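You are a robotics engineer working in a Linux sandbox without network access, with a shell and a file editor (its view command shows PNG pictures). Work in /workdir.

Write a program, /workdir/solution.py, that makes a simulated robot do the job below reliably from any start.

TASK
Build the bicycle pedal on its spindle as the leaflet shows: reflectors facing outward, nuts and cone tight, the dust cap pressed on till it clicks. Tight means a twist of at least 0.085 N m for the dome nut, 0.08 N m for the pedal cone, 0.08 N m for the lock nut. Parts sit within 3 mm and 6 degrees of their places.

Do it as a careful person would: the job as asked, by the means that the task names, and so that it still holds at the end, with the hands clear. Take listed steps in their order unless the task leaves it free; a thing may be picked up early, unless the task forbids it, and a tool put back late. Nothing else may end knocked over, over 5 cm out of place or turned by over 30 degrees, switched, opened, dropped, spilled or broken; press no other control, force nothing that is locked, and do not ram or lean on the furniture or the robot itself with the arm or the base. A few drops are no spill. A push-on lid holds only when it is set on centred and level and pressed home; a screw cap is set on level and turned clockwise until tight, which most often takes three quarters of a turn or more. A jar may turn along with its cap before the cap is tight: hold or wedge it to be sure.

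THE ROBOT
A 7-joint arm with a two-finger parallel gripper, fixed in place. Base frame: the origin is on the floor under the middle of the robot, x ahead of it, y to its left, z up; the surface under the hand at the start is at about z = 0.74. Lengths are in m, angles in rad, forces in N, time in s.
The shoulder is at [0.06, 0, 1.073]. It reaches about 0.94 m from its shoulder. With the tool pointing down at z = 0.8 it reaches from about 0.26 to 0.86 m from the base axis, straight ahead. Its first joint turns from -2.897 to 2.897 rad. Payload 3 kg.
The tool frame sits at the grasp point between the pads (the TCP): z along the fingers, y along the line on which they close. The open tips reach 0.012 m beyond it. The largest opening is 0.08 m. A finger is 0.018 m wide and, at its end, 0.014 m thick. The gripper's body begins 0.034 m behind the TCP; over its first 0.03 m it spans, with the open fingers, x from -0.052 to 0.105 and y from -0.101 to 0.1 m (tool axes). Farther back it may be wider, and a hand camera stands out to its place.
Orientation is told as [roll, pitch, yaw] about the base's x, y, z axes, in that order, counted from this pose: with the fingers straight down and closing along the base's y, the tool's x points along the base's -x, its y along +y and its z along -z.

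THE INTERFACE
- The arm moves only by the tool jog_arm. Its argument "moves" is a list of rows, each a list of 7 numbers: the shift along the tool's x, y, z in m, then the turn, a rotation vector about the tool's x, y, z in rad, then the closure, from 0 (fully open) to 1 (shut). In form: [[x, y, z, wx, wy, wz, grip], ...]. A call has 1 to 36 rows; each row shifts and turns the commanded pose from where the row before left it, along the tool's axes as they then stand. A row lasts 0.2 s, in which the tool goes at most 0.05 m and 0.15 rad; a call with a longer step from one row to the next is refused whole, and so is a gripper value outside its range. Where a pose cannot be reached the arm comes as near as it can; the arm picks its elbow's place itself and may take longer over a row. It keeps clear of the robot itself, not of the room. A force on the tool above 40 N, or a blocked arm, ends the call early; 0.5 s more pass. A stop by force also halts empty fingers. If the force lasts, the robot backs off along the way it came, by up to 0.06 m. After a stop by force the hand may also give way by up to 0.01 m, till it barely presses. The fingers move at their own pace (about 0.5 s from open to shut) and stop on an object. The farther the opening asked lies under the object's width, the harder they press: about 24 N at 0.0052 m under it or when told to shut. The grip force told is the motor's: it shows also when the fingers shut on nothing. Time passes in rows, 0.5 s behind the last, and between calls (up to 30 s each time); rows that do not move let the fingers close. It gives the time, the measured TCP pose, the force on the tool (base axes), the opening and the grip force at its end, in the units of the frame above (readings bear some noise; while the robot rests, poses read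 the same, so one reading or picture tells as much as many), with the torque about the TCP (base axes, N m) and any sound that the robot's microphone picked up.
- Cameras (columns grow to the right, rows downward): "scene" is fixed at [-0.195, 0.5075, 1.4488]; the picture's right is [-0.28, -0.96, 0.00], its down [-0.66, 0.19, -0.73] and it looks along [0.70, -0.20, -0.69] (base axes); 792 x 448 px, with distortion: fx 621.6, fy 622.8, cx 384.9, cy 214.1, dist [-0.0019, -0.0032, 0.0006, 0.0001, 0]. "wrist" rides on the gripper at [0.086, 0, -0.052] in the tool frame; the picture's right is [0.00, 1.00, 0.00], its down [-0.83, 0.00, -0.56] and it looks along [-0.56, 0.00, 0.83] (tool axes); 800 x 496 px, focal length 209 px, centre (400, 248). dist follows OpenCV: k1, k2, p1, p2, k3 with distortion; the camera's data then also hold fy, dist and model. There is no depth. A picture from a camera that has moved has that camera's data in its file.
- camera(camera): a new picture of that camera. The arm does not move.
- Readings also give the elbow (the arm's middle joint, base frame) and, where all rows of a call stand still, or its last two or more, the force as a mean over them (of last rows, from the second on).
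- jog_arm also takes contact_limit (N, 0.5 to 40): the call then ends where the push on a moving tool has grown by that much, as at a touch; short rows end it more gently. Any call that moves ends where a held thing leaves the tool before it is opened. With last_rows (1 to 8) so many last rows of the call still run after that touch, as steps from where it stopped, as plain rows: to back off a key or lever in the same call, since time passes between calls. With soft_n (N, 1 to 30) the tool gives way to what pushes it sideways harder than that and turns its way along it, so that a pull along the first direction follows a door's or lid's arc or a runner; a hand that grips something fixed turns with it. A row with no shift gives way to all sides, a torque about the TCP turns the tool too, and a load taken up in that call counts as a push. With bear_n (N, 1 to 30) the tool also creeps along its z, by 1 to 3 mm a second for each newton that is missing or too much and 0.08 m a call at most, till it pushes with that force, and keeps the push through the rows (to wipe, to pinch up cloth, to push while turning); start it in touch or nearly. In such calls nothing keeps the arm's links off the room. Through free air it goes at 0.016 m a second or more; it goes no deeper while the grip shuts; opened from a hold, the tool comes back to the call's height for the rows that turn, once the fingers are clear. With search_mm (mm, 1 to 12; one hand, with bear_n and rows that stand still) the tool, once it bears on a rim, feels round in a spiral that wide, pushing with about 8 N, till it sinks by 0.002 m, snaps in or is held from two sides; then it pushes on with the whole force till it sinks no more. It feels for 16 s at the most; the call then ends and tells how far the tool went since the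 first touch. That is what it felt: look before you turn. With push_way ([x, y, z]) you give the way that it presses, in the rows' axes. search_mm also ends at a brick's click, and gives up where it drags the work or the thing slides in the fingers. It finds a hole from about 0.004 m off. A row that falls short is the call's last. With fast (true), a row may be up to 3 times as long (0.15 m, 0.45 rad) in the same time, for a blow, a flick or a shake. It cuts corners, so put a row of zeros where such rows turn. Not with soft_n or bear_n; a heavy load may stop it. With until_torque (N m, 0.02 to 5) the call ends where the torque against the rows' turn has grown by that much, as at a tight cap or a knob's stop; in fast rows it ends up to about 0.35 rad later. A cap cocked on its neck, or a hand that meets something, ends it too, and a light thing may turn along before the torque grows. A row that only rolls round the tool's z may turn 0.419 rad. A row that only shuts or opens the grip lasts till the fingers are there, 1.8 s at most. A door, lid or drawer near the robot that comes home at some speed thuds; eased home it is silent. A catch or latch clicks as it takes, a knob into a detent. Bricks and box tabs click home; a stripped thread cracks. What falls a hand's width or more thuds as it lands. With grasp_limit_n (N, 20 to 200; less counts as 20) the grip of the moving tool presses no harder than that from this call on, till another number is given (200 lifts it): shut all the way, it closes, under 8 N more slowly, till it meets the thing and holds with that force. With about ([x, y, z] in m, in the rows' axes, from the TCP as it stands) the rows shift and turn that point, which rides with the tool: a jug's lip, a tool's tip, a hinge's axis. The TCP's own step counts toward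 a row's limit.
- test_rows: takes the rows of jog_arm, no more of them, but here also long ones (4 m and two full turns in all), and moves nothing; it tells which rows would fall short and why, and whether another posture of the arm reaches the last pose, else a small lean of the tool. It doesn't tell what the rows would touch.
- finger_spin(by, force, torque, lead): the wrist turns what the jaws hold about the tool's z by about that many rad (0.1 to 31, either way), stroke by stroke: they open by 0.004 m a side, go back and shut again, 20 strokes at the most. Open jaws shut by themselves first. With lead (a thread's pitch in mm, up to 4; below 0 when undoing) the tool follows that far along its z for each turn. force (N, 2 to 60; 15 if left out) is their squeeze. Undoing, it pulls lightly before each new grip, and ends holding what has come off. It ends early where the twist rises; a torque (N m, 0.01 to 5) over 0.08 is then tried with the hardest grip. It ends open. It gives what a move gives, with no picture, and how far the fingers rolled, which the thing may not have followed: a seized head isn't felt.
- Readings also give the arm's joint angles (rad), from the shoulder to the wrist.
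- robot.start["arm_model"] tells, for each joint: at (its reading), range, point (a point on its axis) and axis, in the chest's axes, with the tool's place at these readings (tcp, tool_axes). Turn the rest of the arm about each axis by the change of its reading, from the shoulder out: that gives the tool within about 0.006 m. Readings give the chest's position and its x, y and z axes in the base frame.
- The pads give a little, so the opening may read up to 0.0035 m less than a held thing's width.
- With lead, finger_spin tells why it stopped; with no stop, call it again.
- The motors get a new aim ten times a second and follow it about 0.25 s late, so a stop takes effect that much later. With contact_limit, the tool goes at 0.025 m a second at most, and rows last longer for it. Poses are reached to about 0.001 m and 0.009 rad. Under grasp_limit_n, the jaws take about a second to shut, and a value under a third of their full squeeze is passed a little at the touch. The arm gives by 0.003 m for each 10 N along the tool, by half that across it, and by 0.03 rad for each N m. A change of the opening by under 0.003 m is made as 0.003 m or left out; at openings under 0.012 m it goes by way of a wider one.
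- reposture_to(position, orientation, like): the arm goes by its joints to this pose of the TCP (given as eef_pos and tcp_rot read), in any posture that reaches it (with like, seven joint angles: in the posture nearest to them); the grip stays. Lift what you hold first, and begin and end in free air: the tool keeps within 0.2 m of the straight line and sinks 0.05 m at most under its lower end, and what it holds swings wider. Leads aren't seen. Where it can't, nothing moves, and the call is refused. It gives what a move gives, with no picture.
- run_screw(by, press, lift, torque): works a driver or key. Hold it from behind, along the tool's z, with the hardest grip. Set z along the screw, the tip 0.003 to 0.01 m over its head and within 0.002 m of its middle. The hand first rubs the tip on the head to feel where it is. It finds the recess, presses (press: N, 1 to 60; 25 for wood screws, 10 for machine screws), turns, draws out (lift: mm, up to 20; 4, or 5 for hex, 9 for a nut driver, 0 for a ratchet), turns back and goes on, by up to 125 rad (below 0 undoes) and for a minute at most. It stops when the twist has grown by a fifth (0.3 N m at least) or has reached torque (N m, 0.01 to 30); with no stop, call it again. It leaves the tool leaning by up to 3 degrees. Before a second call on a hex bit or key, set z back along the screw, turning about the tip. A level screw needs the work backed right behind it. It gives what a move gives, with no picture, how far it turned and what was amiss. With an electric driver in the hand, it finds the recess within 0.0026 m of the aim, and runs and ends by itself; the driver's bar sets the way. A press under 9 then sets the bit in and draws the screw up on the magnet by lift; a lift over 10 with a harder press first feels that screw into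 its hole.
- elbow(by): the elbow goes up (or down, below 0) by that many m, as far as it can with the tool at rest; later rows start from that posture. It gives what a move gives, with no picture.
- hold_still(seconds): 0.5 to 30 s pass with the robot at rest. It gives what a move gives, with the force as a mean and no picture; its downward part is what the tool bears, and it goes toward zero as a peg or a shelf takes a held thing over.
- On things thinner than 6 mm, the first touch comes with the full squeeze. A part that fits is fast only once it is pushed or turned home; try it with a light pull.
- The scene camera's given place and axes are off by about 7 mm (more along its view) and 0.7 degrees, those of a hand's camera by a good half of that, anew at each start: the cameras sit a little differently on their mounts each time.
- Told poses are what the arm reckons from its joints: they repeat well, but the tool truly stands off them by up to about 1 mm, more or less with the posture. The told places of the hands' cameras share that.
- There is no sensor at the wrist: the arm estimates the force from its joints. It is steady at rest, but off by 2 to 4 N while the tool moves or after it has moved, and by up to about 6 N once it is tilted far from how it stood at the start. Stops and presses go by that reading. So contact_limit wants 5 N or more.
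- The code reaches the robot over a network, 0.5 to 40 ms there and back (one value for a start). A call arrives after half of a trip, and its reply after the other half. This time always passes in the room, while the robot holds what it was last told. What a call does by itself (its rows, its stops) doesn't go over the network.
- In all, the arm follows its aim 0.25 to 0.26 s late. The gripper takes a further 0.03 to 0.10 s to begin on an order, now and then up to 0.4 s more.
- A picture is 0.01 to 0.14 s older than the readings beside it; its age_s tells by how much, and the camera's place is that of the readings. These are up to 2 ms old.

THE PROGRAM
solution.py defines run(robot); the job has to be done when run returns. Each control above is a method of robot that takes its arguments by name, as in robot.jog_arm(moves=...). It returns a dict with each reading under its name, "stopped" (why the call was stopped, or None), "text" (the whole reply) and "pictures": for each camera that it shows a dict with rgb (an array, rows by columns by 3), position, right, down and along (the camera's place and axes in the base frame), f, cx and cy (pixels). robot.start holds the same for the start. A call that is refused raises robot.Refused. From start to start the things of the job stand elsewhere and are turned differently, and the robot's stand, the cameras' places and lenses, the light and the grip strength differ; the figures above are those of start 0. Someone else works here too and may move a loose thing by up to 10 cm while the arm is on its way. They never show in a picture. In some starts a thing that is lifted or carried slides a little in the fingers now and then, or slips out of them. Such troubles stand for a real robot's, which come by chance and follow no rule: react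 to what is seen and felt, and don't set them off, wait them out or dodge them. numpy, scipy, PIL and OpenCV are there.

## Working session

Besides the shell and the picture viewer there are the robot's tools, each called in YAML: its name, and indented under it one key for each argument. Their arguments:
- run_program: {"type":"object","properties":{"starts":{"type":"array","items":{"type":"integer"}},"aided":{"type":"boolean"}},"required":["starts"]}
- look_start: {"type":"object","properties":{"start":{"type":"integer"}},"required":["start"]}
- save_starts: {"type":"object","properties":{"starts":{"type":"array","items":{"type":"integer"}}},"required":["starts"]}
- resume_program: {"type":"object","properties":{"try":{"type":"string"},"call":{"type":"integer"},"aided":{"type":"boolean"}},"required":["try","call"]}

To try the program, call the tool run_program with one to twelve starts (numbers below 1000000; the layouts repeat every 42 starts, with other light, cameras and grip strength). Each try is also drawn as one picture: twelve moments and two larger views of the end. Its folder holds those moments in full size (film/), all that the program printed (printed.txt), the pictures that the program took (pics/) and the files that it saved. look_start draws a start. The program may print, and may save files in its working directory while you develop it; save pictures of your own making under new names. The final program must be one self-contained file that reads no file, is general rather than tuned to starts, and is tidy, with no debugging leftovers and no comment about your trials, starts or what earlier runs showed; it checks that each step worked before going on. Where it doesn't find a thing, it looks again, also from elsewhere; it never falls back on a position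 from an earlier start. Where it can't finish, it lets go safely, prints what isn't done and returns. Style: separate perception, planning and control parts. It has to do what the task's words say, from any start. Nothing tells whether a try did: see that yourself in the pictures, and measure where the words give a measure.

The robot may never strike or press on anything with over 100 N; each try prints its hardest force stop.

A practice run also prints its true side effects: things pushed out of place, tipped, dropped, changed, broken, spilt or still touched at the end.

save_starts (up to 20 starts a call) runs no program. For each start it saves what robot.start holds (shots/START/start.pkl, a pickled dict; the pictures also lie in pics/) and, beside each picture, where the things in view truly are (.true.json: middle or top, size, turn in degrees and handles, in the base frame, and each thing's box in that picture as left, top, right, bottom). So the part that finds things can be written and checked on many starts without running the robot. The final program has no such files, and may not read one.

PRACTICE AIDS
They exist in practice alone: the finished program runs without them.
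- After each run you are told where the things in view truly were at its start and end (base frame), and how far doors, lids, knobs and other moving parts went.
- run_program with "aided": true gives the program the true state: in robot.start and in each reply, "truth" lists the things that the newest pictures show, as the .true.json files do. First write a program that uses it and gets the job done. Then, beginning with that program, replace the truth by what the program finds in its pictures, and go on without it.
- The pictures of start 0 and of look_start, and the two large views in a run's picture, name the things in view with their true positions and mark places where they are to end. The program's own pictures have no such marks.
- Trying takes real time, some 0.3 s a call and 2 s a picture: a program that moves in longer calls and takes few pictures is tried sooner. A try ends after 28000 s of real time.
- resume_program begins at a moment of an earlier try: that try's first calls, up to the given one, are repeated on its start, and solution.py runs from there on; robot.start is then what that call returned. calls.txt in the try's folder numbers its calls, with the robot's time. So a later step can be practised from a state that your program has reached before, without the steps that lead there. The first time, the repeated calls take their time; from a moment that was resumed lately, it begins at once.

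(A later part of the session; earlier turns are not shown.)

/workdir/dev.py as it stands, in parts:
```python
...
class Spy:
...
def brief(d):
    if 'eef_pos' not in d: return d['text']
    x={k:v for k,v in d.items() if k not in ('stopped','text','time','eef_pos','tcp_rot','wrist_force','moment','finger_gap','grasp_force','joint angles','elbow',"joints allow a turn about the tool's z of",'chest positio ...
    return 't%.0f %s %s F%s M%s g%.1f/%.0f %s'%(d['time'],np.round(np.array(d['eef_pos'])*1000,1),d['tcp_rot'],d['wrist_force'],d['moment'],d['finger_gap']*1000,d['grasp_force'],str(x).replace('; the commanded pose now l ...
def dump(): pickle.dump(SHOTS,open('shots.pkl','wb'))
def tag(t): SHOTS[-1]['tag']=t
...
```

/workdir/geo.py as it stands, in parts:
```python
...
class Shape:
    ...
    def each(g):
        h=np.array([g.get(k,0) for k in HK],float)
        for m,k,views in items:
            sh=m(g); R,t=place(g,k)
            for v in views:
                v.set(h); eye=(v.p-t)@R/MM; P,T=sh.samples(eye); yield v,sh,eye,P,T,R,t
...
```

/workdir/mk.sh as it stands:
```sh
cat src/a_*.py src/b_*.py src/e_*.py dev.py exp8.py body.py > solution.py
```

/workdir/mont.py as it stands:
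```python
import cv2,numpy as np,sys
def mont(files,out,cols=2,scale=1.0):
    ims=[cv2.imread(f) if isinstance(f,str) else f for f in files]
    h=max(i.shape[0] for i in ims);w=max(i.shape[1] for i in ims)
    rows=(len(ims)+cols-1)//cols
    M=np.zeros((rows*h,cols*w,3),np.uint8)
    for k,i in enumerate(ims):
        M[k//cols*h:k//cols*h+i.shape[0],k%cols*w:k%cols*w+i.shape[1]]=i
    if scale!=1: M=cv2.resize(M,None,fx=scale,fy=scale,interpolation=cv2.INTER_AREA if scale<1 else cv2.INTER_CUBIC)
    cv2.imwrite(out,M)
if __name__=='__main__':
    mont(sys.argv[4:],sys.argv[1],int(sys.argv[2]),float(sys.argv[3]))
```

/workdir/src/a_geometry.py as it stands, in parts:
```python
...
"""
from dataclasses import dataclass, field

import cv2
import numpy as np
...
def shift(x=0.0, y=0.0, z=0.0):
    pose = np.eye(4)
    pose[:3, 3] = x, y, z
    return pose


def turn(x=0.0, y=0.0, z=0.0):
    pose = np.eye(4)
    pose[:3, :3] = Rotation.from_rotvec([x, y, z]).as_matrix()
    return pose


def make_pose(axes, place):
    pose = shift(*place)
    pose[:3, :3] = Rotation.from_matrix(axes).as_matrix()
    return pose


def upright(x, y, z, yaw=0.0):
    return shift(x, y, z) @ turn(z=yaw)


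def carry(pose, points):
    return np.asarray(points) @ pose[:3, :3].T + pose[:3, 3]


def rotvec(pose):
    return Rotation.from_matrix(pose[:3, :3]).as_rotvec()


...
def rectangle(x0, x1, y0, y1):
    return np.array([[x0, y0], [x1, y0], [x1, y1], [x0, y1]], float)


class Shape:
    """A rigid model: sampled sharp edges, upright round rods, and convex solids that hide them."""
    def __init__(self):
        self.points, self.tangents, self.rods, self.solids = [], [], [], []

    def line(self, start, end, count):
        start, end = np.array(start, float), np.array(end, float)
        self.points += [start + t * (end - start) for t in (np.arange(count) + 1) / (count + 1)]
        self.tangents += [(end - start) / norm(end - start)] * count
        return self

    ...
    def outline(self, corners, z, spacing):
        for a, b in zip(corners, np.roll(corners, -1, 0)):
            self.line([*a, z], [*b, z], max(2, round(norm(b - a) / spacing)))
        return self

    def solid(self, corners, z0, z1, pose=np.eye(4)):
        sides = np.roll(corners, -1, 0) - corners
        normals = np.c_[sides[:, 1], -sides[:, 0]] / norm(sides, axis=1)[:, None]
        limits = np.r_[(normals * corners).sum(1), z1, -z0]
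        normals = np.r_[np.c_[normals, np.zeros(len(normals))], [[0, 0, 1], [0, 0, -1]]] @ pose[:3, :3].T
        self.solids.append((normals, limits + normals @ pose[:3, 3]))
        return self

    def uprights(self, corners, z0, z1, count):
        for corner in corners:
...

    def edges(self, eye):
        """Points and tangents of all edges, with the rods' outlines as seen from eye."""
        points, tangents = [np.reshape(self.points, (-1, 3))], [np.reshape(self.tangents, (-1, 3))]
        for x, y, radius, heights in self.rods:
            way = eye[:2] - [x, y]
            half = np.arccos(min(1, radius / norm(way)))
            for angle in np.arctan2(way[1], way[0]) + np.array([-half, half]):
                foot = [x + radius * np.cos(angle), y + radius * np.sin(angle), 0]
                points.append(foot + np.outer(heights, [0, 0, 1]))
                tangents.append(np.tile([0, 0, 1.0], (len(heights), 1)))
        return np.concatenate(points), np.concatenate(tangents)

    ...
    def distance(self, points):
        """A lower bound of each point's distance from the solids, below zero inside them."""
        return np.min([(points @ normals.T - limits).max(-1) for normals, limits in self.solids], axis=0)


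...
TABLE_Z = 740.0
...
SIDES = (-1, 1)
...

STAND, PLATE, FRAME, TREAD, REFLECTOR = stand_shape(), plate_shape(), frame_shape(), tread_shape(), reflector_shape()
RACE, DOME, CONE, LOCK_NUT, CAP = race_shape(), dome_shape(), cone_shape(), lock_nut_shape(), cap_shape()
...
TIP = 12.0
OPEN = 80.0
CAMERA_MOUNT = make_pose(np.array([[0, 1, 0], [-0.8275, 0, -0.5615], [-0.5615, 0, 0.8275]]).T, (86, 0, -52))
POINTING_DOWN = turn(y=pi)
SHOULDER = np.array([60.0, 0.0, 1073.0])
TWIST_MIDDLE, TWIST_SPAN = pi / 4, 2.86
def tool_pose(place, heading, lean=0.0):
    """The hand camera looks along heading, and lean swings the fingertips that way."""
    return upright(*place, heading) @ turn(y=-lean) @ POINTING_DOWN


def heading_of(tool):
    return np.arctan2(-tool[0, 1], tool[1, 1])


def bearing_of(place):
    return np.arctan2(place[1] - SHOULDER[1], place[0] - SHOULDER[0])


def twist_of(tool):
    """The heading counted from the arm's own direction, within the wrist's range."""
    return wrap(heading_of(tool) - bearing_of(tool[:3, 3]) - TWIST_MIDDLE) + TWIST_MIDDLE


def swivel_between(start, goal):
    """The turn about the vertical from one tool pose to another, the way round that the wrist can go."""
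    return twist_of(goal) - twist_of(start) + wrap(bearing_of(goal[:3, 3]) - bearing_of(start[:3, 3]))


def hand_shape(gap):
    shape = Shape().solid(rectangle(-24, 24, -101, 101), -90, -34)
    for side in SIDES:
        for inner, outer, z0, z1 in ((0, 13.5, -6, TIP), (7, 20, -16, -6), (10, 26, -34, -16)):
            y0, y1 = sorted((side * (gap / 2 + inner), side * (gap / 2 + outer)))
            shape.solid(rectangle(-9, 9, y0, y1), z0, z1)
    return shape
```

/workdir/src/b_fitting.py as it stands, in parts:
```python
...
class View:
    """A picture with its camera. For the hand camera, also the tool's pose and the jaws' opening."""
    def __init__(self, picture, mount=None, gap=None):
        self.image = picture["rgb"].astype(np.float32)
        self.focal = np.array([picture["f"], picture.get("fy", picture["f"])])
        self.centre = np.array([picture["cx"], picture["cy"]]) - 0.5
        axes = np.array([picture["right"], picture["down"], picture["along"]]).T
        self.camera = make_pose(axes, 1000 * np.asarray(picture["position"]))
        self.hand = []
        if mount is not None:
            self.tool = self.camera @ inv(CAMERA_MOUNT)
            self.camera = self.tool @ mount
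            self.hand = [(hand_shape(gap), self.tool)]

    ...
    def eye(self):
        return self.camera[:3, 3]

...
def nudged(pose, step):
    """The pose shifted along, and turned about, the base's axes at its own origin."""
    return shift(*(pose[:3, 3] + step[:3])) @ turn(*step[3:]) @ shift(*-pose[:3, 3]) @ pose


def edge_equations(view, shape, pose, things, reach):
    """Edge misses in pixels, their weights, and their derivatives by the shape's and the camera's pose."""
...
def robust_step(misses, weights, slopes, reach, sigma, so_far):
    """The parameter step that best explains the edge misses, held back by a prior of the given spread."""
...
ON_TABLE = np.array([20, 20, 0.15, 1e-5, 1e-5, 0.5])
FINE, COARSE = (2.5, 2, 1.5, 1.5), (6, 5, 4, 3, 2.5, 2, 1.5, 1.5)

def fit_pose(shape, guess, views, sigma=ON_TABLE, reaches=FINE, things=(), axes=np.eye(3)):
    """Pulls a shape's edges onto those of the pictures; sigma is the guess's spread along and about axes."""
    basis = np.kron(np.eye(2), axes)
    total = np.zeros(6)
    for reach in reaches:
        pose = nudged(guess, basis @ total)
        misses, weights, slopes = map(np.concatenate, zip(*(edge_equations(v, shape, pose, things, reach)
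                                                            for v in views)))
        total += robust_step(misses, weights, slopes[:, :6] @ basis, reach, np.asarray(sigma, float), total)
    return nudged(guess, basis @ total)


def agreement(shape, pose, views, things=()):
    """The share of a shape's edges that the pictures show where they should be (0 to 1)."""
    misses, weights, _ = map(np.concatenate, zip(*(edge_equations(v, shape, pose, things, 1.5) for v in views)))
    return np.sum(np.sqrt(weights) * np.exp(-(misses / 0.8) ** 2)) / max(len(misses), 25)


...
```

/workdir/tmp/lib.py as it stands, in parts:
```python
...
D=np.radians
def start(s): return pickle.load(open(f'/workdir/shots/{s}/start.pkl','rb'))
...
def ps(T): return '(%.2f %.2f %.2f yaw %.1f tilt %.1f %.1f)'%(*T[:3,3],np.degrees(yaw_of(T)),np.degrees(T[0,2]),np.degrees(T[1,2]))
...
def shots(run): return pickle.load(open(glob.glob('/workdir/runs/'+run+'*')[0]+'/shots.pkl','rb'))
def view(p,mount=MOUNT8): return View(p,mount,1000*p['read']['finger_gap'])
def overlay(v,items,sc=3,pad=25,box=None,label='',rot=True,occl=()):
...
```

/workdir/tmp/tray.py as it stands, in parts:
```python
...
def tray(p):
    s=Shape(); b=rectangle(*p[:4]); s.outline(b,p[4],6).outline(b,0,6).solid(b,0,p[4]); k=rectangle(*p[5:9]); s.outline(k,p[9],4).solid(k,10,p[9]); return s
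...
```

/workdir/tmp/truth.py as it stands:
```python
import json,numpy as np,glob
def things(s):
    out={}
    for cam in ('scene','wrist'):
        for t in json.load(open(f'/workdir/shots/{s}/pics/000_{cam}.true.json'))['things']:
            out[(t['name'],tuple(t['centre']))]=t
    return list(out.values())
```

View /workdir/tmp/m1.png

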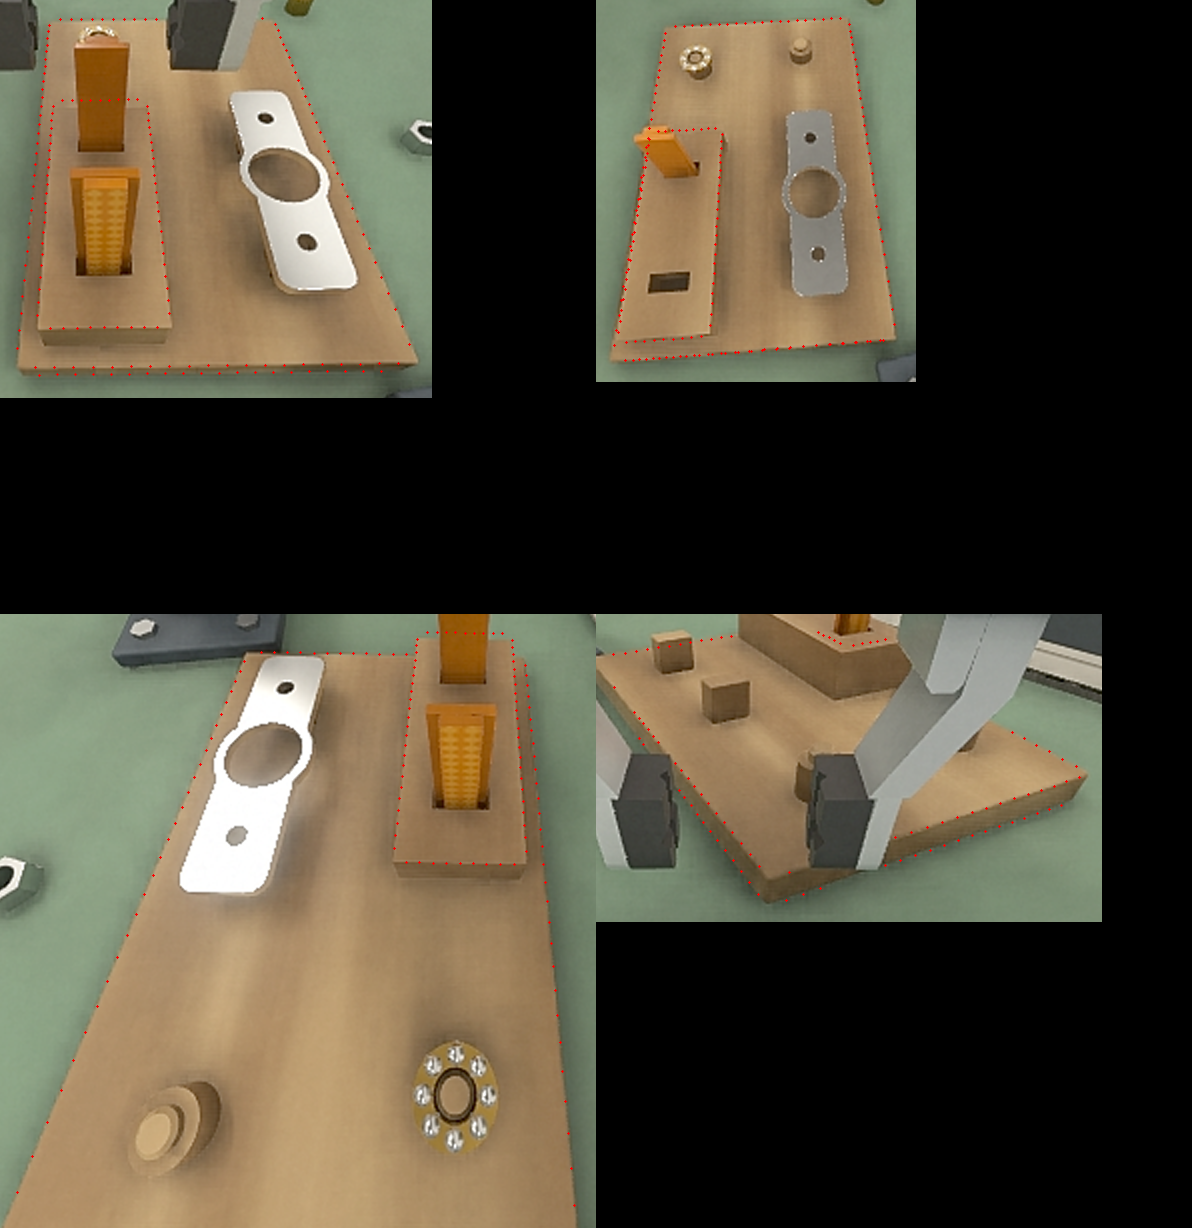

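```bash
cd /workdir; python3 - <<'EOF'
s=open('src/a_geometry.py').read()
s=s.replace('''        self.points, self.tangents, self.rods, self.solids = [], [], [], []
''','''        self.points, self.tangents, self.rods, self.solids, self.corners = [], [], [], [], []
''')
s=s.replace('''        self.solids.append((normals, limits + normals @ pose[:3, 3]))
        return self
''','''        self.solids.append((normals, limits + normals @ pose[:3, 3]))
        self.corners.append(carry(pose, [[*corner, z] for z in (z0, z1) for corner in corners]))
        return self
''')
s=s.replace('''    def edges(self, eye):''','''    @cached_property
    def skeleton(self):
        """Points all along the edges of the solids."""
        points = []
        for corners in self.corners:
            low, high = np.split(corners, 2)
            for a, b in zip(np.r_[low, high, low], np.r_[np.roll(low, 1, 0), np.roll(high, 1, 0), high]):
                points += list(np.linspace(a, b, 2 + int(norm(b - a) / 10)))
        return np.array(points)[np.unique(np.round(np.array(points) / 3), axis=0, return_index=True)[1]]

    @cached_property
    def middle(self):
        return (self.skeleton.min(0) + self.skeleton.max(0)) / 2

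    @cached_property
    def radius(self):
        return norm(self.skeleton - self.middle, axis=1).max()

    def edges(self, eye):''')
s=s.replace("from dataclasses import dataclass, field\n","from dataclasses import dataclass, field\nfrom functools import cached_property, lru_cache\n")
s=s.replace('''STAND, PLATE, FRAME,''','''def tray_shape():
    """The origin lies under the end plate's middle."""
    board, block = rectangle(-62, 122, -32, 91.3), rectangle(-55, 35, 45.7, 83.2)
    shape = Shape().outline(board, 9.5, 6).outline(board, 0, 6).solid(board, 0, 9.5)
    return shape.outline(block, 25.7, 6).solid(block, 9.5, 25.7)


def leaflet_shape():
    """A sheet that leans on a prop. The origin is the middle of its front foot, and y points to its back."""
    shape = Shape().solid(np.array([[0, 0], [193, 0], [134, 265]]), -210, 210, turn(z=pi / 2) @ turn(x=pi / 2))
    corners = np.array([[-210, 0, 0], [210, 0, 0], [210, 134, 265], [-210, 134, 265]])
    for a, b in zip(corners, np.roll(corners, 1, 0)):
        shape.line(a, b, 30)
    return shape


TRAY, LEAFLET = tray_shape(), leaflet_shape()
STAND, PLATE, FRAME,''')
old=s[s.index("def hand_shape(gap):"):]
s=s.replace(old,'''@lru_cache
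def hand_shape(gap):
    shape = Shape().solid(rectangle(-24, 24, -101, 101), -100, -34).solid(rectangle(-52, -28, -21, 21), -92, -53)
    for side in SIDES:
        for inner, outer, z0, z1 in ((0, 13.5, -6, TIP), (7, 20, -16, -6), (10, 26, -34, -16)):
            y0, y1 = sorted((side * (gap / 2 + inner), side * (gap / 2 + outer)))
            shape.solid(rectangle(-9, 9, y0, y1), z0, z1)
    return shape


CAMERA_HOUSING = Shape().solid(rectangle(78, 112, -16, 16), -78, -40).solid(rectangle(30, 90, -6, 6), -115, -62)
''')
open('src/a_geometry.py','w').write(s)
s=open('src/b_fitting.py').read()
s=s.replace("hand_shape(gap), self.tool","hand_shape(round(gap)), self.tool")
open('src/b_fitting.py','w').write(s)
EOF
cat > tmp/leaf.py <<'EOF'
exec(open('/workdir/tmp/lib.py').read())
r=start(8); v=View(r['pictures']['scene'])
L=upright(531,661,740,D(-40))@shift(y=-96.5)
S=shots('012'); w=view(S[9]); w2=view(shots('008')[0])
for i in range(2):
    L2=fit_pose(LEAFLET,L,[w,view(S[1])],reaches=(12,10,8,6,4,3)); print(ps(inv(L)@L2))
mont([overlay(v,[(LEAFLET,L)],1,40,rot=False),overlay(w,[(LEAFLET,L)],1,40)],'tmp/m1.png',2)
print(len(hand_shape(40).skeleton),len(STAND.skeleton),len(LEAFLET.skeleton),len(TRAY.skeleton),len(FRAME.skeleton))
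EOF
python3 tmp/leaf.py
```

```text
(-3.89 5.18 0.05 yaw -0.2 tilt -0.0 -0.0)
(-3.89 5.18 0.05 yaw -0.2 tilt -0.0 -0.0)
280 352 282 188 346
```

View /workdir/tmp/m1.png

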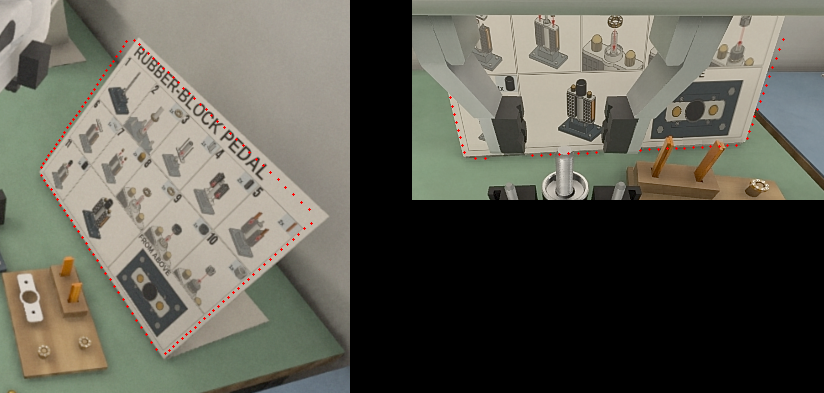

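```bash
cd /workdir; sed -i 's/\[\[0, 0\], \[193, 0\], \[134, 265\]\]/[[0, 0], [193, 0], [165, 265]]/; s/\[210, 134, 265\], \[-210, 134, 265\]/[210, 165, 265], [-210, 165, 265]/' src/a_geometry.py
cat > src/a_kit.py <<'EOF'


@dataclass(frozen=True)
class Kind:
    """A kind of part, and how the hand holds it to fit it."""
    name: str
    shape: Shape
    colour: str
    period: float           # turn about its bore after which it looks the same; 0 if it is round
    grip_height: float      # of the TCP over its foot
    width: float            # between the jaws
    headings: tuple = ()    # of the hand, counted from the part's x; empty if any will do
    slant: float = 0.0      # how far the hand may lean in that hold


RACE_KIND = Kind("ball race", RACE, "brass", 0, 13.0, 18.6, slant=0.15)
FRAME_KIND = Kind("frame", FRAME, "steel", pi, 80.0, 24.0, (0, pi))
TREAD_KIND = Kind("tread", TREAD, "black", 2 * pi, 70.0, 24.0, (pi, 0))
REFLECTOR_KIND = Kind("reflector", REFLECTOR, "orange", 2 * pi, 59.0, 15.8, (pi, 0), slant=0.07)
PLATE_KIND = Kind("end plate", PLATE, "steel", pi, 8.0, 31.0, (0, pi), slant=0.07)
DOME_KIND = Kind("dome nut", DOME, "brass", 0, 13.5, 14.0)
CONE_KIND = Kind("cone", CONE, "black", 0, 14.0, 20.0)
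LOCK_NUT_KIND = Kind("lock nut", LOCK_NUT, "steel", pi / 3, 13.5, 14.0, tuple(np.arange(6) * pi / 3))
CAP_KIND = Kind("dust cap", CAP, "black", 0, 32.0, 30.0)

LOOSE_KINDS = (FRAME_KIND, TREAD_KIND, TREAD_KIND, CAP_KIND, CONE_KIND, DOME_KIND, DOME_KIND, LOCK_NUT_KIND)
TRAY_PLACES = ((RACE_KIND, upright(91.5, 1.5, 20)), (RACE_KIND, upright(84.5, 64.5, 20)),
               (REFLECTOR_KIND, upright(15.9, 64.5, 10)), (REFLECTOR_KIND, upright(-35.9, 64.5, 10, pi)),
               (PLATE_KIND, upright(0, 0, 22)))


@dataclass(eq=False)
class Part:
    kind: Kind
    pose: np.ndarray = None
    fitted: bool = False
EOF
cat > src/d_planning.py <<'EOF'


# ======================================================================================
# Planning
# ======================================================================================

UPPER_ARM, FOREARM, HAND_LENGTH, WRIST_OFFSET = 326.6, 392.8, 207.0, 88.0
TWIST_RANGE = (-1.85, 3.35)
SPARE_GAP = 14.0


def wrist_of(tool):
    axis, outward = tool[:3, 2], tool[:3, 3] - SHOULDER
    outward -= (outward @ axis) * axis
    return tool[:3, 3] - HAND_LENGTH * axis - WRIST_OFFSET * outward / norm(outward)


def reach_left(tool):
    return UPPER_ARM + FOREARM - norm(wrist_of(tool) - SHOULDER)


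def reachable(tool, spare=4.0):
    return (reach_left(tool) >= spare and norm(tool[:2, 3]) > 290
            and TWIST_RANGE[0] <= twist_of(tool) <= TWIST_RANGE[1])


def drawn_in(tool, spare=8.0):
    """The pose, brought toward the shoulder as far as the arm's length demands."""
    inward = upright(0, 0, 0, bearing_of(tool[:3, 3]))[:3, 0] * -2
    while reach_left(tool) < spare:
        tool = shift(*inward) @ tool
    return tool


def arm_balls(tool):
    """Centres and radii of balls that fill the wrist and the forearm."""
    wrist = wrist_of(tool)
    way = SHOULDER - wrist
    span = min(norm(way), UPPER_ARM + FOREARM)
    way /= norm(way)
    up = np.array([0, 0, 1]) - way[2] * way
    along = (FOREARM ** 2 - UPPER_ARM ** 2 + span ** 2) / (2 * span)
    elbow = wrist + along * way + np.sqrt(max(FOREARM ** 2 - along ** 2, 0)) * up / norm(up)
    column = carry(tool, [[0, 0, -130], [0, 0, -170], [0, 0, -207], [0, 0, -240]])
    return np.r_[column, np.linspace(wrist, elbow, 10)], np.r_[62, 55, 60, 60, 75, [68] * 9]


def gap_between(shape, pose, other, other_pose):
    apart = norm(carry(pose, shape.middle) - carry(other_pose, other.middle)) - shape.radius - other.radius
    if apart > 25:
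        return apart
    relative = inv(other_pose) @ pose
    return min(other.distance(carry(relative, shape.skeleton)).min(),
               shape.distance(carry(inv(relative), other.skeleton)).min())


def clearances(tool, gap, obstacles, load=()):
    """How far the hand, the arm and the load stay from each obstacle, and the hand's body from the table."""
    bodies = [(hand_shape(round(gap)), tool), (CAMERA_HOUSING, tool), *((shape, tool @ hold) for shape, hold in load)]
    centres, radii = arm_balls(tool)
    body = np.r_[hand_shape(0).corners[0], hand_shape(0).corners[1], CAMERA_HOUSING.corners[0]]
    found = [carry(tool, body)[:, 2].min() - TABLE_Z]
    for shape, pose in obstacles:
        links = (shape.distance(carry(inv(pose), centres)) - radii).min()
        found.append(min(links, *(gap_between(*body, shape, pose) for body in bodies)))
    return np.array(found)


def crowding(distances, wanted=15.0):
    """A cost that grows as obstacles come nearer than wanted, and steeply once they touch."""
    return np.sum((1 - distances / wanted).clip(min=0) ** 2) + 10 * np.sum((2.5 - distances).clip(min=0))


def cheapest(options, extra_cost):
    """Of (cost, option) pairs the option whose cost is least once extra_cost, which is slow to find, is added."""
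    best, least = None, np.inf
    for cost, option in sorted(options, key=lambda pair: pair[0]):
        if cost >= least:
            break
        cost += extra_cost(option)
        if cost < least:
            best, least = option, cost
    return best, least


def twist_cost(tool):
    return 0.3 * ((twist_of(tool) - TWIST_MIDDLE) / TWIST_SPAN) ** 4


def between(start, goal, share):
    swivel = swivel_between(start, goal)
    spin = rotvec(inv(start) @ turn(z=-swivel) @ goal)
    return nudged(start, share * np.r_[(goal - start)[:3, 3], 0, 0, swivel]) @ turn(*(share * spin))


def path_length(start, goal, stride, sweep):
    """Into how many steps of at most stride and sweep the way between two poses divides."""
    swivel = swivel_between(start, goal)
    spin = norm(rotvec(inv(start) @ turn(z=-swivel) @ goal))
    return max(1, int(np.ceil(max(norm((goal - start)[:3, 3]) / stride, (abs(swivel) + spin) / sweep) - 1e-6)))


def route(start, goal, gap, obstacles, load=()):
    """Waypoints up, across and down to the goal, at the lowest height that clears everything."""
    best, most = None, -np.inf
    lowest = max(start[2, 3], goal[2, 3])
    for height in [*np.arange(lowest, 1130, 25), max(lowest, 1130)]:
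        a, b = (drawn_in(shift(z=height - pose[2, 3]) @ pose, min(8, reach_left(pose))) for pose in (start, goal))
        count = path_length(a, b, 20, 0.2)
        room = np.inf
        for share in np.arange(count + 1) / count:
            room = min(room, clearances(between(a, b, share), gap, obstacles, load).min())
            if room < most:
                break
        if room > most:
            best, most = [a, b, goal], room
        if most > 18:
            break
    return best


def holds_for_fitting(kind):
    """The part's poses in the tool frame that it can be fitted with."""
    headings = kind.headings or np.arange(24) * pi / 12
    return [inv(tool_pose((0, 0, kind.grip_height), heading)) for heading in headings]


def tipped_outward(tool, angle):
    """The pose with the fingertips swung away from the shoulder, about the TCP."""
    bearing = bearing_of(tool[:3, 3])
    return nudged(tool, np.r_[0, 0, 0, angle * np.sin(bearing), -angle * np.cos(bearing), 0])


def grasp_for_fitting(kind, pose, obstacles, use_cost):
    """The best tool pose to take a standing part in a hold that suits its fitting, or None."""
    options = []
    for hold in holds_for_fitting(kind):
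        for slant in np.arange(0, kind.slant + 1e-6, 0.017):
            tool = tipped_outward(pose @ inv(hold), slant)
            if reachable(tool):
                sideways = abs(tool[2, 1])
                options.append((twist_cost(tool) + 5 * slant + 20 * sideways + use_cost(hold), tool))
                break
    tool, cost = cheapest(options, lambda tool: crowding(clearances(tool, kind.width + SPARE_GAP, obstacles)))
    return tool if cost < 10 else None
EOF
cat > src/e_arm.py <<'EOF'


# ======================================================================================
# Control
# ======================================================================================

class Dropped(Exception):
    """The held part has left the fingers."""


class Setback(Exception):
    """A step went wrong in a way that another attempt may mend."""


class Arm:
    """Moves the hand to poses in the base frame, keeping track of the pose last commanded."""

    def __init__(self, robot):
        self.robot, self.reading = robot, robot.start
        self.mount = CAMERA_MOUNT
        self.closure = float(np.clip(1 - self.gap / OPEN, 0, 1)) if self.reading["grasp_force"] < 5 else 1.0
        self.offset = np.zeros(3)
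        self.aim = self.measured

    @property
    def gap(self):
        return 1000 * self.reading["finger_gap"]

    @property
    def force(self):
        return np.array(self.reading["wrist_force"])

    @property
    def measured(self):
        """The tool's pose by the last reading, shifted into the frame in which the hand camera is told."""
        axes = Rotation.from_euler("xyz", self.reading["tcp_rot"]).as_matrix() @ POINTING_DOWN[:3, :3]
        return make_pose(axes, 1000 * np.array(self.reading["eef_pos"]) + self.offset)

    def look(self):
        view = View(self.robot.camera(camera="wrist")["pictures"]["wrist"], self.mount, self.gap)
        change = 0.8 * (view.tool - self.measured)[:3, 3]
        self.offset = self.offset + change
        self.aim = shift(*change) @ self.aim
        return view

    def rows_to(self, goals, stride, sweep):
        """Rows that lead straight from goal to goal, and the commanded pose after each."""
        rows, poses = [], [self.aim]
        for goal in goals:
            start = poses[-1]
            count = path_length(start, goal, stride, sweep)
            for share in np.arange(1, count + 1) / count:
                step = inv(poses[-1]) @ between(start, goal, share)
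                slide, swing = step[:3, 3].round(1), rotvec(step).round(3)
                rows.append([*map(float, slide / 1000), *map(float, swing), self.closure])
                poses.append(poses[-1] @ shift(*slide) @ turn(*swing))
        return rows, poses

    def move(self, *goals, stride=40.0, sweep=0.14, **limits):
        """Returns whether the hand came to the last goal without a stop."""
        rows, poses = self.rows_to(goals, stride, sweep)
        for first in range(0, len(rows), 36):
            self.reading = self.robot.jog_arm(moves=rows[first:first + 36], **limits)
            stop = self.reading["stopped"]
            if stop:
                self.aim = self.stop_pose(poses[first:first + 37]) if "row's line" in stop else self.measured
                if "left the tool" in stop:
                    raise Dropped
                return False
        self.aim = poses[-1]
        slack = (self.measured - self.aim)[:3, 3]
        self.aim = shift(*(0.3 * slack * (norm(slack) < 1.5))) @ self.aim
        return True

    def stop_pose(self, poses):
        """After a touch, the commanded pose is that point of the rows' path which lies nearest to the tool."""
        measured, options = self.measured, []
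        for start, end in zip(poses, poses[1:]):
            way, rest = (np.r_[step[:3, 3], 100 * rotvec(step)] for step in (inv(start) @ end, inv(start) @ measured))
            share = np.clip(way @ rest / max(way @ way, 1e-9), 0, 1)
            options.append((norm(rest - share * way), between(start, end, share)))
        miss, pose = min(options, key=lambda option: option[0])
        return pose if miss < 3 else measured

    def go(self, *goals, **options):
        """Moves through free air, and makes sure of having arrived."""
        for _ in range(3):
            if not self.move(*goals, goals[-1], **options):
                raise Setback(f"the arm was stopped: {self.reading['stopped']}")
            miss = inv(self.aim) @ self.measured
            if norm(miss[:3, 3]) < 1.6 and norm(rotvec(miss)) < 0.013:
                return
            self.aim, goals = self.measured, goals[-1:]
        if norm(miss[:3, 3]) > 4:
            raise Setback("the arm does not reach its goal")

    def jaws(self, gap, **limits):
        self.closure = float(np.clip(1 - gap / OPEN, 0, 1))
        self.reading = self.robot.jog_arm(moves=[[0.0] * 6 + [self.closure]], **limits)

    def spin(self, **how):
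        """One call of the robot's own nut turning, which ends with open jaws."""
        self.reading = self.robot.finger_spin(**how)
        self.aim, self.closure = self.measured, float(np.clip(1 - self.gap / OPEN, 0, 1))
EOF
cat > src/f_job.py <<'EOF'


# ======================================================================================
# The job
# ======================================================================================

IN_HAND = np.array([1.5, 0.3, 1.0, 0.015, 0.06, 0.05])
SEATED = np.array([1.5, 1.5, 1.0, 0.015, 0.015, 0.08])
FRAME_Z, TREAD_Z, PLATE_Z, BARREL_TOP = 38.6, 3.1, 71.2, 83.5


class Workshop:
    """Knows where things are, and fetches parts."""

    def __init__(self, arm):
        self.arm = arm
        self.stand = self.tray = self.leaflet = None
        self.parts = []
        self.held = self.hold = None

    def obstacles(self, *but):
        things = [(STAND, self.stand), (TRAY, self.tray), (LEAFLET, self.leaflet)]
        things += [(part.kind.shape, part.pose) for part in self.parts if part not in (self.held, *but)]
        return [(shape, pose) for shape, pose in things if pose is not None]

    def screens(self, *but):
        """The things that may hide a part from the camera."""
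        near = self.arm.aim[:3, 3]
        things = [thing for thing in self.obstacles(*but) if norm(thing[1][:2, 3] - near[:2]) < 250]
        return things + ([(self.held.kind.shape, self.arm.measured @ self.hold)] if self.held not in (None, *but) else [])

    def travel(self, goal):
        load = [(self.held.kind.shape, self.hold)] if self.held else []
        self.arm.go(*route(self.arm.aim, goal, self.arm.gap, self.obstacles(), load))

    def pick(self, part, use_cost=lambda hold: 0):
        arm, kind = self.arm, part.kind
        tool = grasp_for_fitting(kind, part.pose, self.obstacles(part), use_cost)
        if tool is None:
            raise Setback("no grasp")
        arm.jaws(kind.width + SPARE_GAP)
        self.travel(drawn_in(shift(z=26) @ tool @ shift(x=-25)))
        above = arm.look(); tag(kind.name + ' top')
        sigma = ON_TABLE * [1, 1, 1, 1, 1, 1 if kind.period else 1e-4]
        if kind is REFLECTOR_KIND:
            sigma = np.array([3, 3, 0.3, 0.02, 0.02, 0.1])
        seen = fit_pose(kind.shape, part.pose, [above], sigma, COARSE, self.screens(part))
        tool = seen @ inv(part.pose) @ tool
        arm.go(drawn_in(shift(z=26) @ tool), tool, stride=15)
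        close = arm.look(); tag(kind.name + ' pre')
        part.pose = fit_pose(kind.shape, seen, [above, close], sigma, FINE, self.screens(part))
        note(kind.name, ps(part.pose), 'agree %.2f' % agreement(kind.shape, part.pose, [above, close], self.screens(part)),
             'off', (inv(close.tool) @ part.pose @ inv(seen) @ tool)[:3, 3].round(2))
        arm.jaws(0)
        if abs(arm.gap - kind.width + 1) > 2.5:
            raise Setback(f"the jaws closed to {arm.gap:.1f} mm on the {kind.name}")
        hold = inv(close.tool) @ part.pose
        self.held, self.hold = part, shift(y=-carry(hold, [0, 0, kind.grip_height - 6])[1]) @ hold
        arm.go(drawn_in(shift(z=22) @ arm.aim), stride=10)

    def check_hold(self):
        """Looks at the part in the fingers; returns the view."""
        view, kind = self.arm.look(), self.held.kind
        sigma = IN_HAND * [1, 1, 1, 1, 1, 1 if kind.period else 1e-3]
        pivot = shift(*carry(inv(self.hold), [0, 0, 5]))
        seen = fit_pose(kind.shape, view.tool @ self.hold, [view], sigma, (4, 3, 2.5, 2, 1.5, 1.5), axes=view.tool[:3, :3], pivot=pivot)
        hold = inv(view.tool) @ seen
        note(' held change', (hold - self.hold)[:3, 3].round(2), np.degrees(rotvec(hold @ inv(self.hold))).round(1),
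             'agree %.2f <- %.2f' % (agreement(kind.shape, seen, [view]), agreement(kind.shape, view.tool @ self.hold, [view])))
        if kind.grip_height > 20 or kind is PLATE_KIND:
            self.hold = hold
        return view

    def release(self, gap=None):
        part = self.held
        part.pose = self.arm.measured @ self.hold
        self.held = None
        self.arm.jaws(gap or part.kind.width + 10)


class Assembly:
    """The leaflet's steps."""

    def __init__(self, shop):
        self.shop, self.arm = shop, shop.arm
        self.frame, self.treads, self.plate = None, {}, None

    def loose(self, kind):
        return min((part for part in self.shop.parts if part.kind is kind and not part.fitted),
                   key=lambda part: norm(part.pose[:2, 3] - self.shop.stand[:2, 3]))

    def placing_cost(self, kind, seat, hold):
        tool = seat @ inv(hold)
        if not reachable(tool):
            return np.inf
        return twist_cost(tool) + crowding(clearances(tool, kind.width + 10, [(LEAFLET, self.shop.leaflet)]), 30)

    def best_seat(self, kind, seats, hold):
        return min(((self.placing_cost(kind, seat, hold), seat) for seat in seats), key=lambda pair: pair[0])

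    def inspect(self, headings, height=165.0):
        """Views of the stand from those headings (counted from its long axis) that the arm can take up."""
        stand, views = self.shop.stand, []
        tools = [stand @ tool_pose((0, 0, height), heading) @ shift(x=-15) for heading in headings]
        tools = sorted((tool for tool in tools if reachable(tool)), key=twist_of)
        if abs(twist_of(tools[-1]) - twist_of(self.arm.aim)) < abs(twist_of(tools[0]) - twist_of(self.arm.aim)):
            tools.reverse()
        for tool in tools:
            self.shop.travel(tool)
            views.append(self.arm.look()); tag('inspect')
        return views

    def remeasure(self, part, views, sigma=SEATED):
        screens = self.shop.screens(part)
        part.pose = fit_pose(part.kind.shape, part.pose, views, sigma, (4, 3, 2.5, 2, 1.5, 1.5), screens)
        score = agreement(part.kind.shape, part.pose, views, screens)
        note(' seen', part.kind.name, ps(inv(self.shop.stand) @ part.pose), '%.2f' % score)
        return score

    def hover(self, seat, rise):
        """Brings the held part that far over its seat, and looks at how it hangs."""
        self.shop.travel(shift(z=rise) @ seat @ inv(self.shop.hold))
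        self.shop.check_hold(); tag('hover')

    def line_up(self, seat, rise):
        """Comes down to that far over the seat in short steps, taking out the side error on the way."""
        arm, hold = self.arm, self.shop.hold
        error = np.zeros(2)
        for extra in (5, 2.5, 0):
            goal = shift(z=rise + extra) @ seat
            arm.move(shift(*error) @ goal @ inv(hold))
            miss = (goal - arm.measured @ hold)[:2, 3]
            error = (arm.aim @ hold - goal)[:2, 3] + 0.8 * miss
            note('  line', miss.round(2))
        return shift(*error) @ seat @ inv(hold)

    def lower(self, tool, seat, rise, stride=4.0, limit=6):
        """Lowers the held part to that far over its seat, or till it touches; returns how far over it is then."""
        self.arm.move(shift(z=rise) @ tool, stride=stride, contact_limit=limit)
        left = (self.arm.measured @ self.shop.hold - seat)[2, 3]
        note('  lowered to %.2f' % left, self.arm.force, bool(self.arm.reading['stopped']))
        return left

    def simple(self, kind, seats, entry, rise, hover=10):
        part = self.loose(kind)
        self.shop.pick(part, lambda hold: self.best_seat(kind, seats, hold)[0] if kind.headings else 0)
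        seat = self.best_seat(kind, seats, self.shop.hold)[1]
        self.hover(seat, entry + hover)
        tool = self.line_up(seat, entry + 1.5)
        left = self.lower(tool, seat, rise)
        return part, seat, tool, left
EOF
python3 - <<'EOF'
s=open('/workdir/src/b_fitting.py').read()
old=s[s.index("def fit_pose("):s.index("def agreement(")]
s=s.replace(old,'''def fit_pose(shape, guess, views, sigma=ON_TABLE, reaches=FINE, things=(), axes=np.eye(3), pivot=np.eye(4)):
    """Pulls a shape's edges onto those of the pictures.

    sigma is the guess's spread along axes, and about axes through the shape's own point pivot.
    """
    basis = np.kron(np.eye(2), axes)
    total = np.zeros(6)
    for reach in (*reaches, None):
        pose = nudged(guess @ pivot, basis @ total) @ inv(pivot)
        if reach is None:
            return pose
        misses, weights, slopes = map(np.concatenate, zip(*(edge_equations(v, shape, pose, things, reach)
                                                            for v in views)))
        slopes[:, 3:6] -= np.cross((pose @ pivot - pose)[:3, 3], slopes[:, :3])
        total += robust_step(misses, weights, slopes[:, :6] @ basis, reach, np.asarray(sigma, float), total)


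''')
open('/workdir/src/b_fitting.py','w').write(s)
s=open('/workdir/dev.py').read()
s+='''
def note(*a): LOG.write('# '+' '.join(map(str,a))+'\\n'); LOG.flush()
D=np.radians
'''
open('/workdir/dev.py','w').write(s)
EOF
cat > exp8.py <<'EOF'

MOUNT8=CAMERA_MOUNT@shift(.71,-.55,4.26)@turn(0,-.00113,-.0017)
def shop8(robot):
    arm=Arm(Spy(robot)); arm.mount=MOUNT8; s=Workshop(arm)
    s.stand=upright(287.4,501.4,740,D(-44.8)); s.tray=upright(416.2,440.5,740,D(-53.2)); s.leaflet=upright(531,661,740,D(-40))@shift(y=-96.5)
    s.parts=[Part(k,s.tray@p) for k,p in TRAY_PLACES]
    for k,x,y,a in ((FRAME_KIND,214.9,366.7,83),(TREAD_KIND,76.5,572.9,-62),(TREAD_KIND,289,573.9,-135),(DOME_KIND,460,290.2,0),(DOME_KIND,152.2,662,0),(CONE_KIND,312.9,288.4,0),(LOCK_NUT_KIND,373.8,362.3,143),(CAP_KIND,174.2,601.9,0)):
        s.parts.append(Part(k,upright(x,y,740,D(a))))
    return s
def rounds(seat,n=24): return [seat@turn(z=2*pi*i/n) for i in range(n)]
EOF
cat > body.py <<'EOF'
def run(robot):
    s=shop8(robot); A=Assembly(s); a=s.arm
    def tries(f):
        for i in range(3):
            try: return f()
            except Dropped:
                print('dropped',s.held.kind.name,a.measured[:3,3].round()); s.held=None
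    def done(part,pose): s.release(); part.pose=pose; part.fitted=True
    try:
        seat=s.stand@shift(z=36)
        p,seat,tool,left=tries(lambda:A.simple(RACE_KIND,rounds(seat),107,88)); done(p,seat)
        p,seat,tool,left=tries(lambda:A.simple(FRAME_KIND,rounds(s.stand@shift(z=FRAME_Z),2),104.5,-1)); done(p,seat); F=p
        A.remeasure(F,A.inspect((0,pi/2,pi,-pi/2)))
        TR={}
        for side in SIDES:
            seat=F.pose@upright(28*side,0,TREAD_Z,pi*(side<0))
            p,seat,tool,left=tries(lambda:A.simple(TREAD_KIND,[seat],80,-1)); done(p,seat); TR[side]=p
        V=A.inspect((0,pi/2,pi,-pi/2))
        for p in (F,*TR.values()): A.remeasure(p,V)
        for side in SIDES:
            seat=TR[side].pose@shift(9.7,0,4)
            p,seat,tool,left=tries(lambda:A.simple(REFLECTOR_KIND,[seat],64,19)); done(p,seat)
        V=A.inspect((0,pi/2,pi,-pi/2))
        for p in s.parts:
            if p.fitted and p.kind is not RACE_KIND: A.remeasure(p,V)
        p,seat,tool,left=tries(lambda:A.simple(PLATE_KIND,rounds(F.pose@shift(z=PLATE_Z),2),33.5,-1)); done(p,seat); PL=p
        V=A.inspect((0,pi/2,pi,-pi/2))
        for p in (F,PL): A.remeasure(p,V)
        part=A.loose(DOME_KIND); s.pick(part)
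        seat=F.pose@shift(28,0,PLATE_Z+4)
        h=heading_of(inv(s.hold)); seat=upright(*seat[:3,3],D(135+30)-h)
        A.hover(seat,18); tool=A.line_up(seat,9.5); A.lower(tool,seat,0,1,5); a.look(); tag('on')
        for i in range(3):
            a.spin(by=1.0,lead=1.0,torque=.1); print(a.reading['text'][-900:] if i==0 else brief(a.reading)); a.look(); tag('spun')
            a.go(nudged(a.aim,[0,0,0,0,0,D(165)-heading_of(a.aim)]),sweep=.14)
    finally: dump()
EOF
echo 'cat src/*.py dev.py exp8.py body.py > solution.py' > mk.sh; sh mk.sh; python3 -c "
exec(open('solution.py').read().replace(\"open('log.txt','w')\",\"open('/dev/null','w')\"))
import time,pickle
class R: start=pickle.load(open('shots/8/start.pkl','rb')); Refused=Exception
s=shop8(R())
for p in s.parts:
    t=time.time(); g=grasp_for_fitting(p.kind,p.pose,s.obstacles(p),lambda h:0); t1=time.time()
    r=route(s.arm.aim,shift(z=26)@g,40,s.obstacles()); print(p.kind.name,np.degrees(heading_of(g)).round(),clearances(g,p.kind.width+14,s.obstacles(p)).min().round(1),round(t1-t,2),round(time.time()-t1,2),r[0][2,3])
"
```

```text
ball race 82.0 11.5 0.05 0.01 1115.0
ball race 97.0 11.5 0.03 0.01 1115.0
reflector 127.0 31.0 0.0 0.01 1115.0
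reflector 127.0 30.2 0.0 0.01 1115.0Traceback (most recent call last):
  File "<string>", line 8, in <module>
    r=route(s.arm.aim,shift(z=26)@g,40,s.obstacles()); print(p.kind.name,np.degrees(heading_of(g)).round(),clearances(g,p.kind.width+14,s.obstacles(p)).min().round(1),round(t1-t,2),round(time.time()-t1,2),r[0][2,3])
                      ~~~~~~~~~~~^~
ValueError: matmul: Input operand 1 does not have enough dimensions (has 0, gufunc core with signature (n?,k),(k,m?)->(n?,m?) requires 1)
```

run_program:
  starts: [8]

```text
start 8: the program crashed; ended at 70 s after 48 calls; force stops 0; side effects: none; picture: runs/015_start8/film.png
truly, at the start (base frame, m): pedal ball race middle [0.473, 0.367, 0.762], turned -53.0 degrees; pedal ball race middle [0.519, 0.41, 0.762], turned -53.0 degrees; pedal frame middle [0.216, 0.366, 0.782], turned 83.0 degrees; rubber tread middle [0.078, 0.571, 0.774], turned -62.0 degrees; pedal reflector middle [0.448, 0.506, 0.779], turned 127.0 degrees; rubber tread middle [0.289, 0.572, 0.774], turned -135.0 degrees; pedal reflector middle [0.477, 0.466, 0.779], turned -53.0 degrees; end plate middle [0.416, 0.439, 0.764], turned -53.0 degrees; dome nut middle [0.154, 0.66, 0.747], turned 131.0 degrees; dome nut middle [0.46, 0.289, 0.747], turned 20.0 degrees; pedal cone middle [0.313, 0.287, 0.745], turned -141.0 degrees; lock nut middle [0.374, 0.361, 0.744], turned 143.0 degrees; dust cap middle [0.175, 0.601, 0.757], turned -64.0 degrees; pedal parts board middle [0.458, 0.433, 0.753], turned -53.0 degrees; pedal leaflet middle [0.531, 0.661, 0.873], turned -40.0 degrees
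truly, at the end (base frame, m): pedal ball race middle [0.519, 0.41, 0.762], turned -53.0 degrees; pedal frame middle [0.289, 0.5, 0.821], turned 136.0 degrees; rubber tread middle [0.078, 0.571, 0.774], turned -62.0 degrees; pedal reflector middle [0.448, 0.506, 0.779], turned 127.0 degrees; rubber tread middle [0.31, 0.479, 0.816], turned -44.0 degrees; pedal reflector middle [0.477, 0.466, 0.779], turned -53.0 degrees; end plate middle [0.416, 0.439, 0.764], turned -53.0 degrees; dome nut middle [0.46, 0.289, 0.747], turned 20.0 degrees; pedal cone middle [0.313, 0.287, 0.745], turned -141.0 degrees; lock nut middle [0.374, 0.361, 0.744], turned 143.0 degrees; pedal parts board middle [0.458, 0.433, 0.753], turned -53.0 degrees; pedal leaflet middle [0.531, 0.661, 0.873], turned -40.0 degrees; snap ring middle [0.05, 0.795, 0.762], turned -45.0 degrees; hub ball race middle [0.004, 0.753, 0.762], turned -45.0 degrees
Traceback (most recent call last):
  File "solution.py", line 933, in run
    p,seat,tool,left=tries(lambda:A.simple(TREAD_KIND,[seat],80,-1)); done(p,seat); TR[side]=p
                     ~~~~~^^^^^^^^^^^^^^^^^^^^^^^^^^^^^^^^^^^^^^^^^^
  File "solution.py", line 921, in tries
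    try: return f()
                ~^^
  File "solution.py", line 933, in <lambda>
    p,seat,tool,left=tries(lambda:A.simple(TREAD_KIND,[seat],80,-1)); done(p,seat); TR[side]=p
                                  ~~~~~~~~^^^^^^^^^^^^^^^^^^^^^^^^^
  File "solution.py", line 874, in simple
    self.shop.pick(part, lambda hold: self.best_seat(kind, seats, hold)[0] if kind.headings else 0)
    ~~~~~~~~~~~~~~^^^^^^^^^^^^^^^^^^^^^^^^^^^^^^^^^^^^^^^^^^^^^^^^^^^^^^^^^^^^^^^^^^^^^^^^^^^^^^^^^
  File "solution.py", line 768, in pick
    raise Setback("no grasp")
<run_path>.Setback: no grasp
```

```bash
cd /workdir; grep '^#\|stopped' runs/015_start8/log.txt | cut -c1-200; python3 -c "
exec(open('solution.py').read().replace(\"open('log.txt','w')\",\"open('/dev/null','w')\"))
import time,pickle
class R: start=pickle.load(open('shots/8/start.pkl','rb')); Refused=Exception
s=shop8(R())
p=s.parts[6]
for h in holds_for_fitting(p.kind):
    t=p.pose@inv(h); print(np.degrees(twist_of(t)),reachable(t),clearances(t,38,s.obstacles(p)).round())
    for side in SIDES: t=s.stand@upright(28*side,0,42,pi*(side<0))@inv(h); print('  ',side,np.degrees(twist_of(t)))
"
```

```text
# ball race (472.10 367.22 760.01 yaw -53.2 tilt 0.0 0.0) agree 0.72 off [ 0.37 -0.43  0.27]
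#  held change [-0.41  0.14  0.29] [0.  0.6 0. ] agree 0.86 <- 0.78
#   line [-0.37  0.2 ]
#   line [-0.37  0.2 ]
#   line [ 0.63 -0.  ]
#   lowered to 87.56 [-0.4  0.4 -0.8] False
# frame (214.90 366.46 739.95 yaw 83.0 tilt 0.0 -0.0) agree 0.68 off [0.01 0.67 0.27]
#  held change [ 0.69  0.97 -0.33] [-0.7  0.2 -0.1] agree 0.66 <- 0.51
#   line [-0.24  0.33]
#   line [ 0.28 -0.56]
#   line [-0.42  0.44]
27 jog_arm {'moves': 27, 'contact_limit': 6} t35 [287.  501.7 885.3] [-0.005, -0.005, 2.362] F[-1.9, -0.6, -1.1] M[0.14, -0.01, 0.07] g23.8/29 {'stopped in row 22': "touch"}
#   lowered to 27.24 [-1.9 -0.6 -1.1] True
#  seen frame (0.84 0.08 38.42 yaw -179.6 tilt 0.1 0.1) 0.75
# tread (289.12 573.56 739.55 yaw -134.7 tilt 0.0 -0.0) agree 0.80 off [-0.54 -0.26  0.12]
#  held change [-0.51 -0.62  0.68] [0.6 0.3 0.5] agree 0.83 <- 0.65
#   line [-0.74  0.34]
#   line [ 0.56 -0.06]
#   line [-0.14 -0.26]
#   lowered to -0.37 [-2.5  1.2  2.2] False
29.649710417196932 True [104.  35. 186.  80. 320. 359. 229. 207. 176.  89.  72. 327.  26. 223.
 231.  46.]
   -1 -113.08583054637533
   1 72.37393809420976
209.64971041719699 False [104.  94. 175.  71. 313. 338. 229. 207. 176.  63.  60. 327.  34. 223.
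 231.  46.]
   -1 66.91416945362467
   1 -107.62606190579021
```

```bash
cd /workdir; sed -i 's/^TWIST_RANGE = .*/TWIST_RANGE = (-2.02, 3.55)/' src/d_planning.py; python3 - <<'EOF'
s=open('/workdir/src/f_job.py').read()
old=s[s.index("    def line_up("):s.index("    def simple(")]
s=s.replace(old,'''    def line_up(self, seat, rise):
        """Comes to that far over the seat, always by the same short way so that the joints' play repeats."""
        arm, hold = self.arm, self.shop.hold
        goal = shift(z=rise) @ seat
        tool = goal @ inv(hold)
        run_in = carry(turn(z=bearing_of(seat[:3, 3])), [0, 2, 4])
        for _ in range(4):
            arm.move(shift(*run_in) @ tool, tool, tool, sync=False)
            miss = (goal - arm.measured @ hold)[:2, 3]
            note('  line', miss.round(2))
            if norm(miss) < 0.2:
                break
            tool = shift(*miss) @ tool
        return shift(z=-rise) @ tool

    def lower(self, tool, seat, rise, stride=4.0, limit=6):
        """Lowers the held part to that far over its seat, or till it stays stuck; returns how far over it is then."""
        left = np.inf
        while True:
            self.arm.move(shift(z=rise) @ tool, stride=stride, contact_limit=limit)
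            before, left = left, (self.arm.measured @ self.shop.hold - seat)[2, 3]
            note('  lowered to', (self.arm.measured @ self.shop.hold - seat)[:3, 3].round(2), self.arm.force, bool(self.arm.reading['stopped']))
            if not self.arm.reading["stopped"] or left < rise + 1.5 or before - left < 1.5:
                return left

''')
open('/workdir/src/f_job.py','w').write(s)
s=open('/workdir/src/e_arm.py').read()
s=s.replace("sweep=0.14, **limits):","sweep=0.14, sync=True, **limits):").replace("(norm(slack) < 1.5)","(sync and norm(slack) < 1.5)")
open('/workdir/src/e_arm.py','w').write(s)
EOF
sh mk.sh
```

```text
(no output)
```

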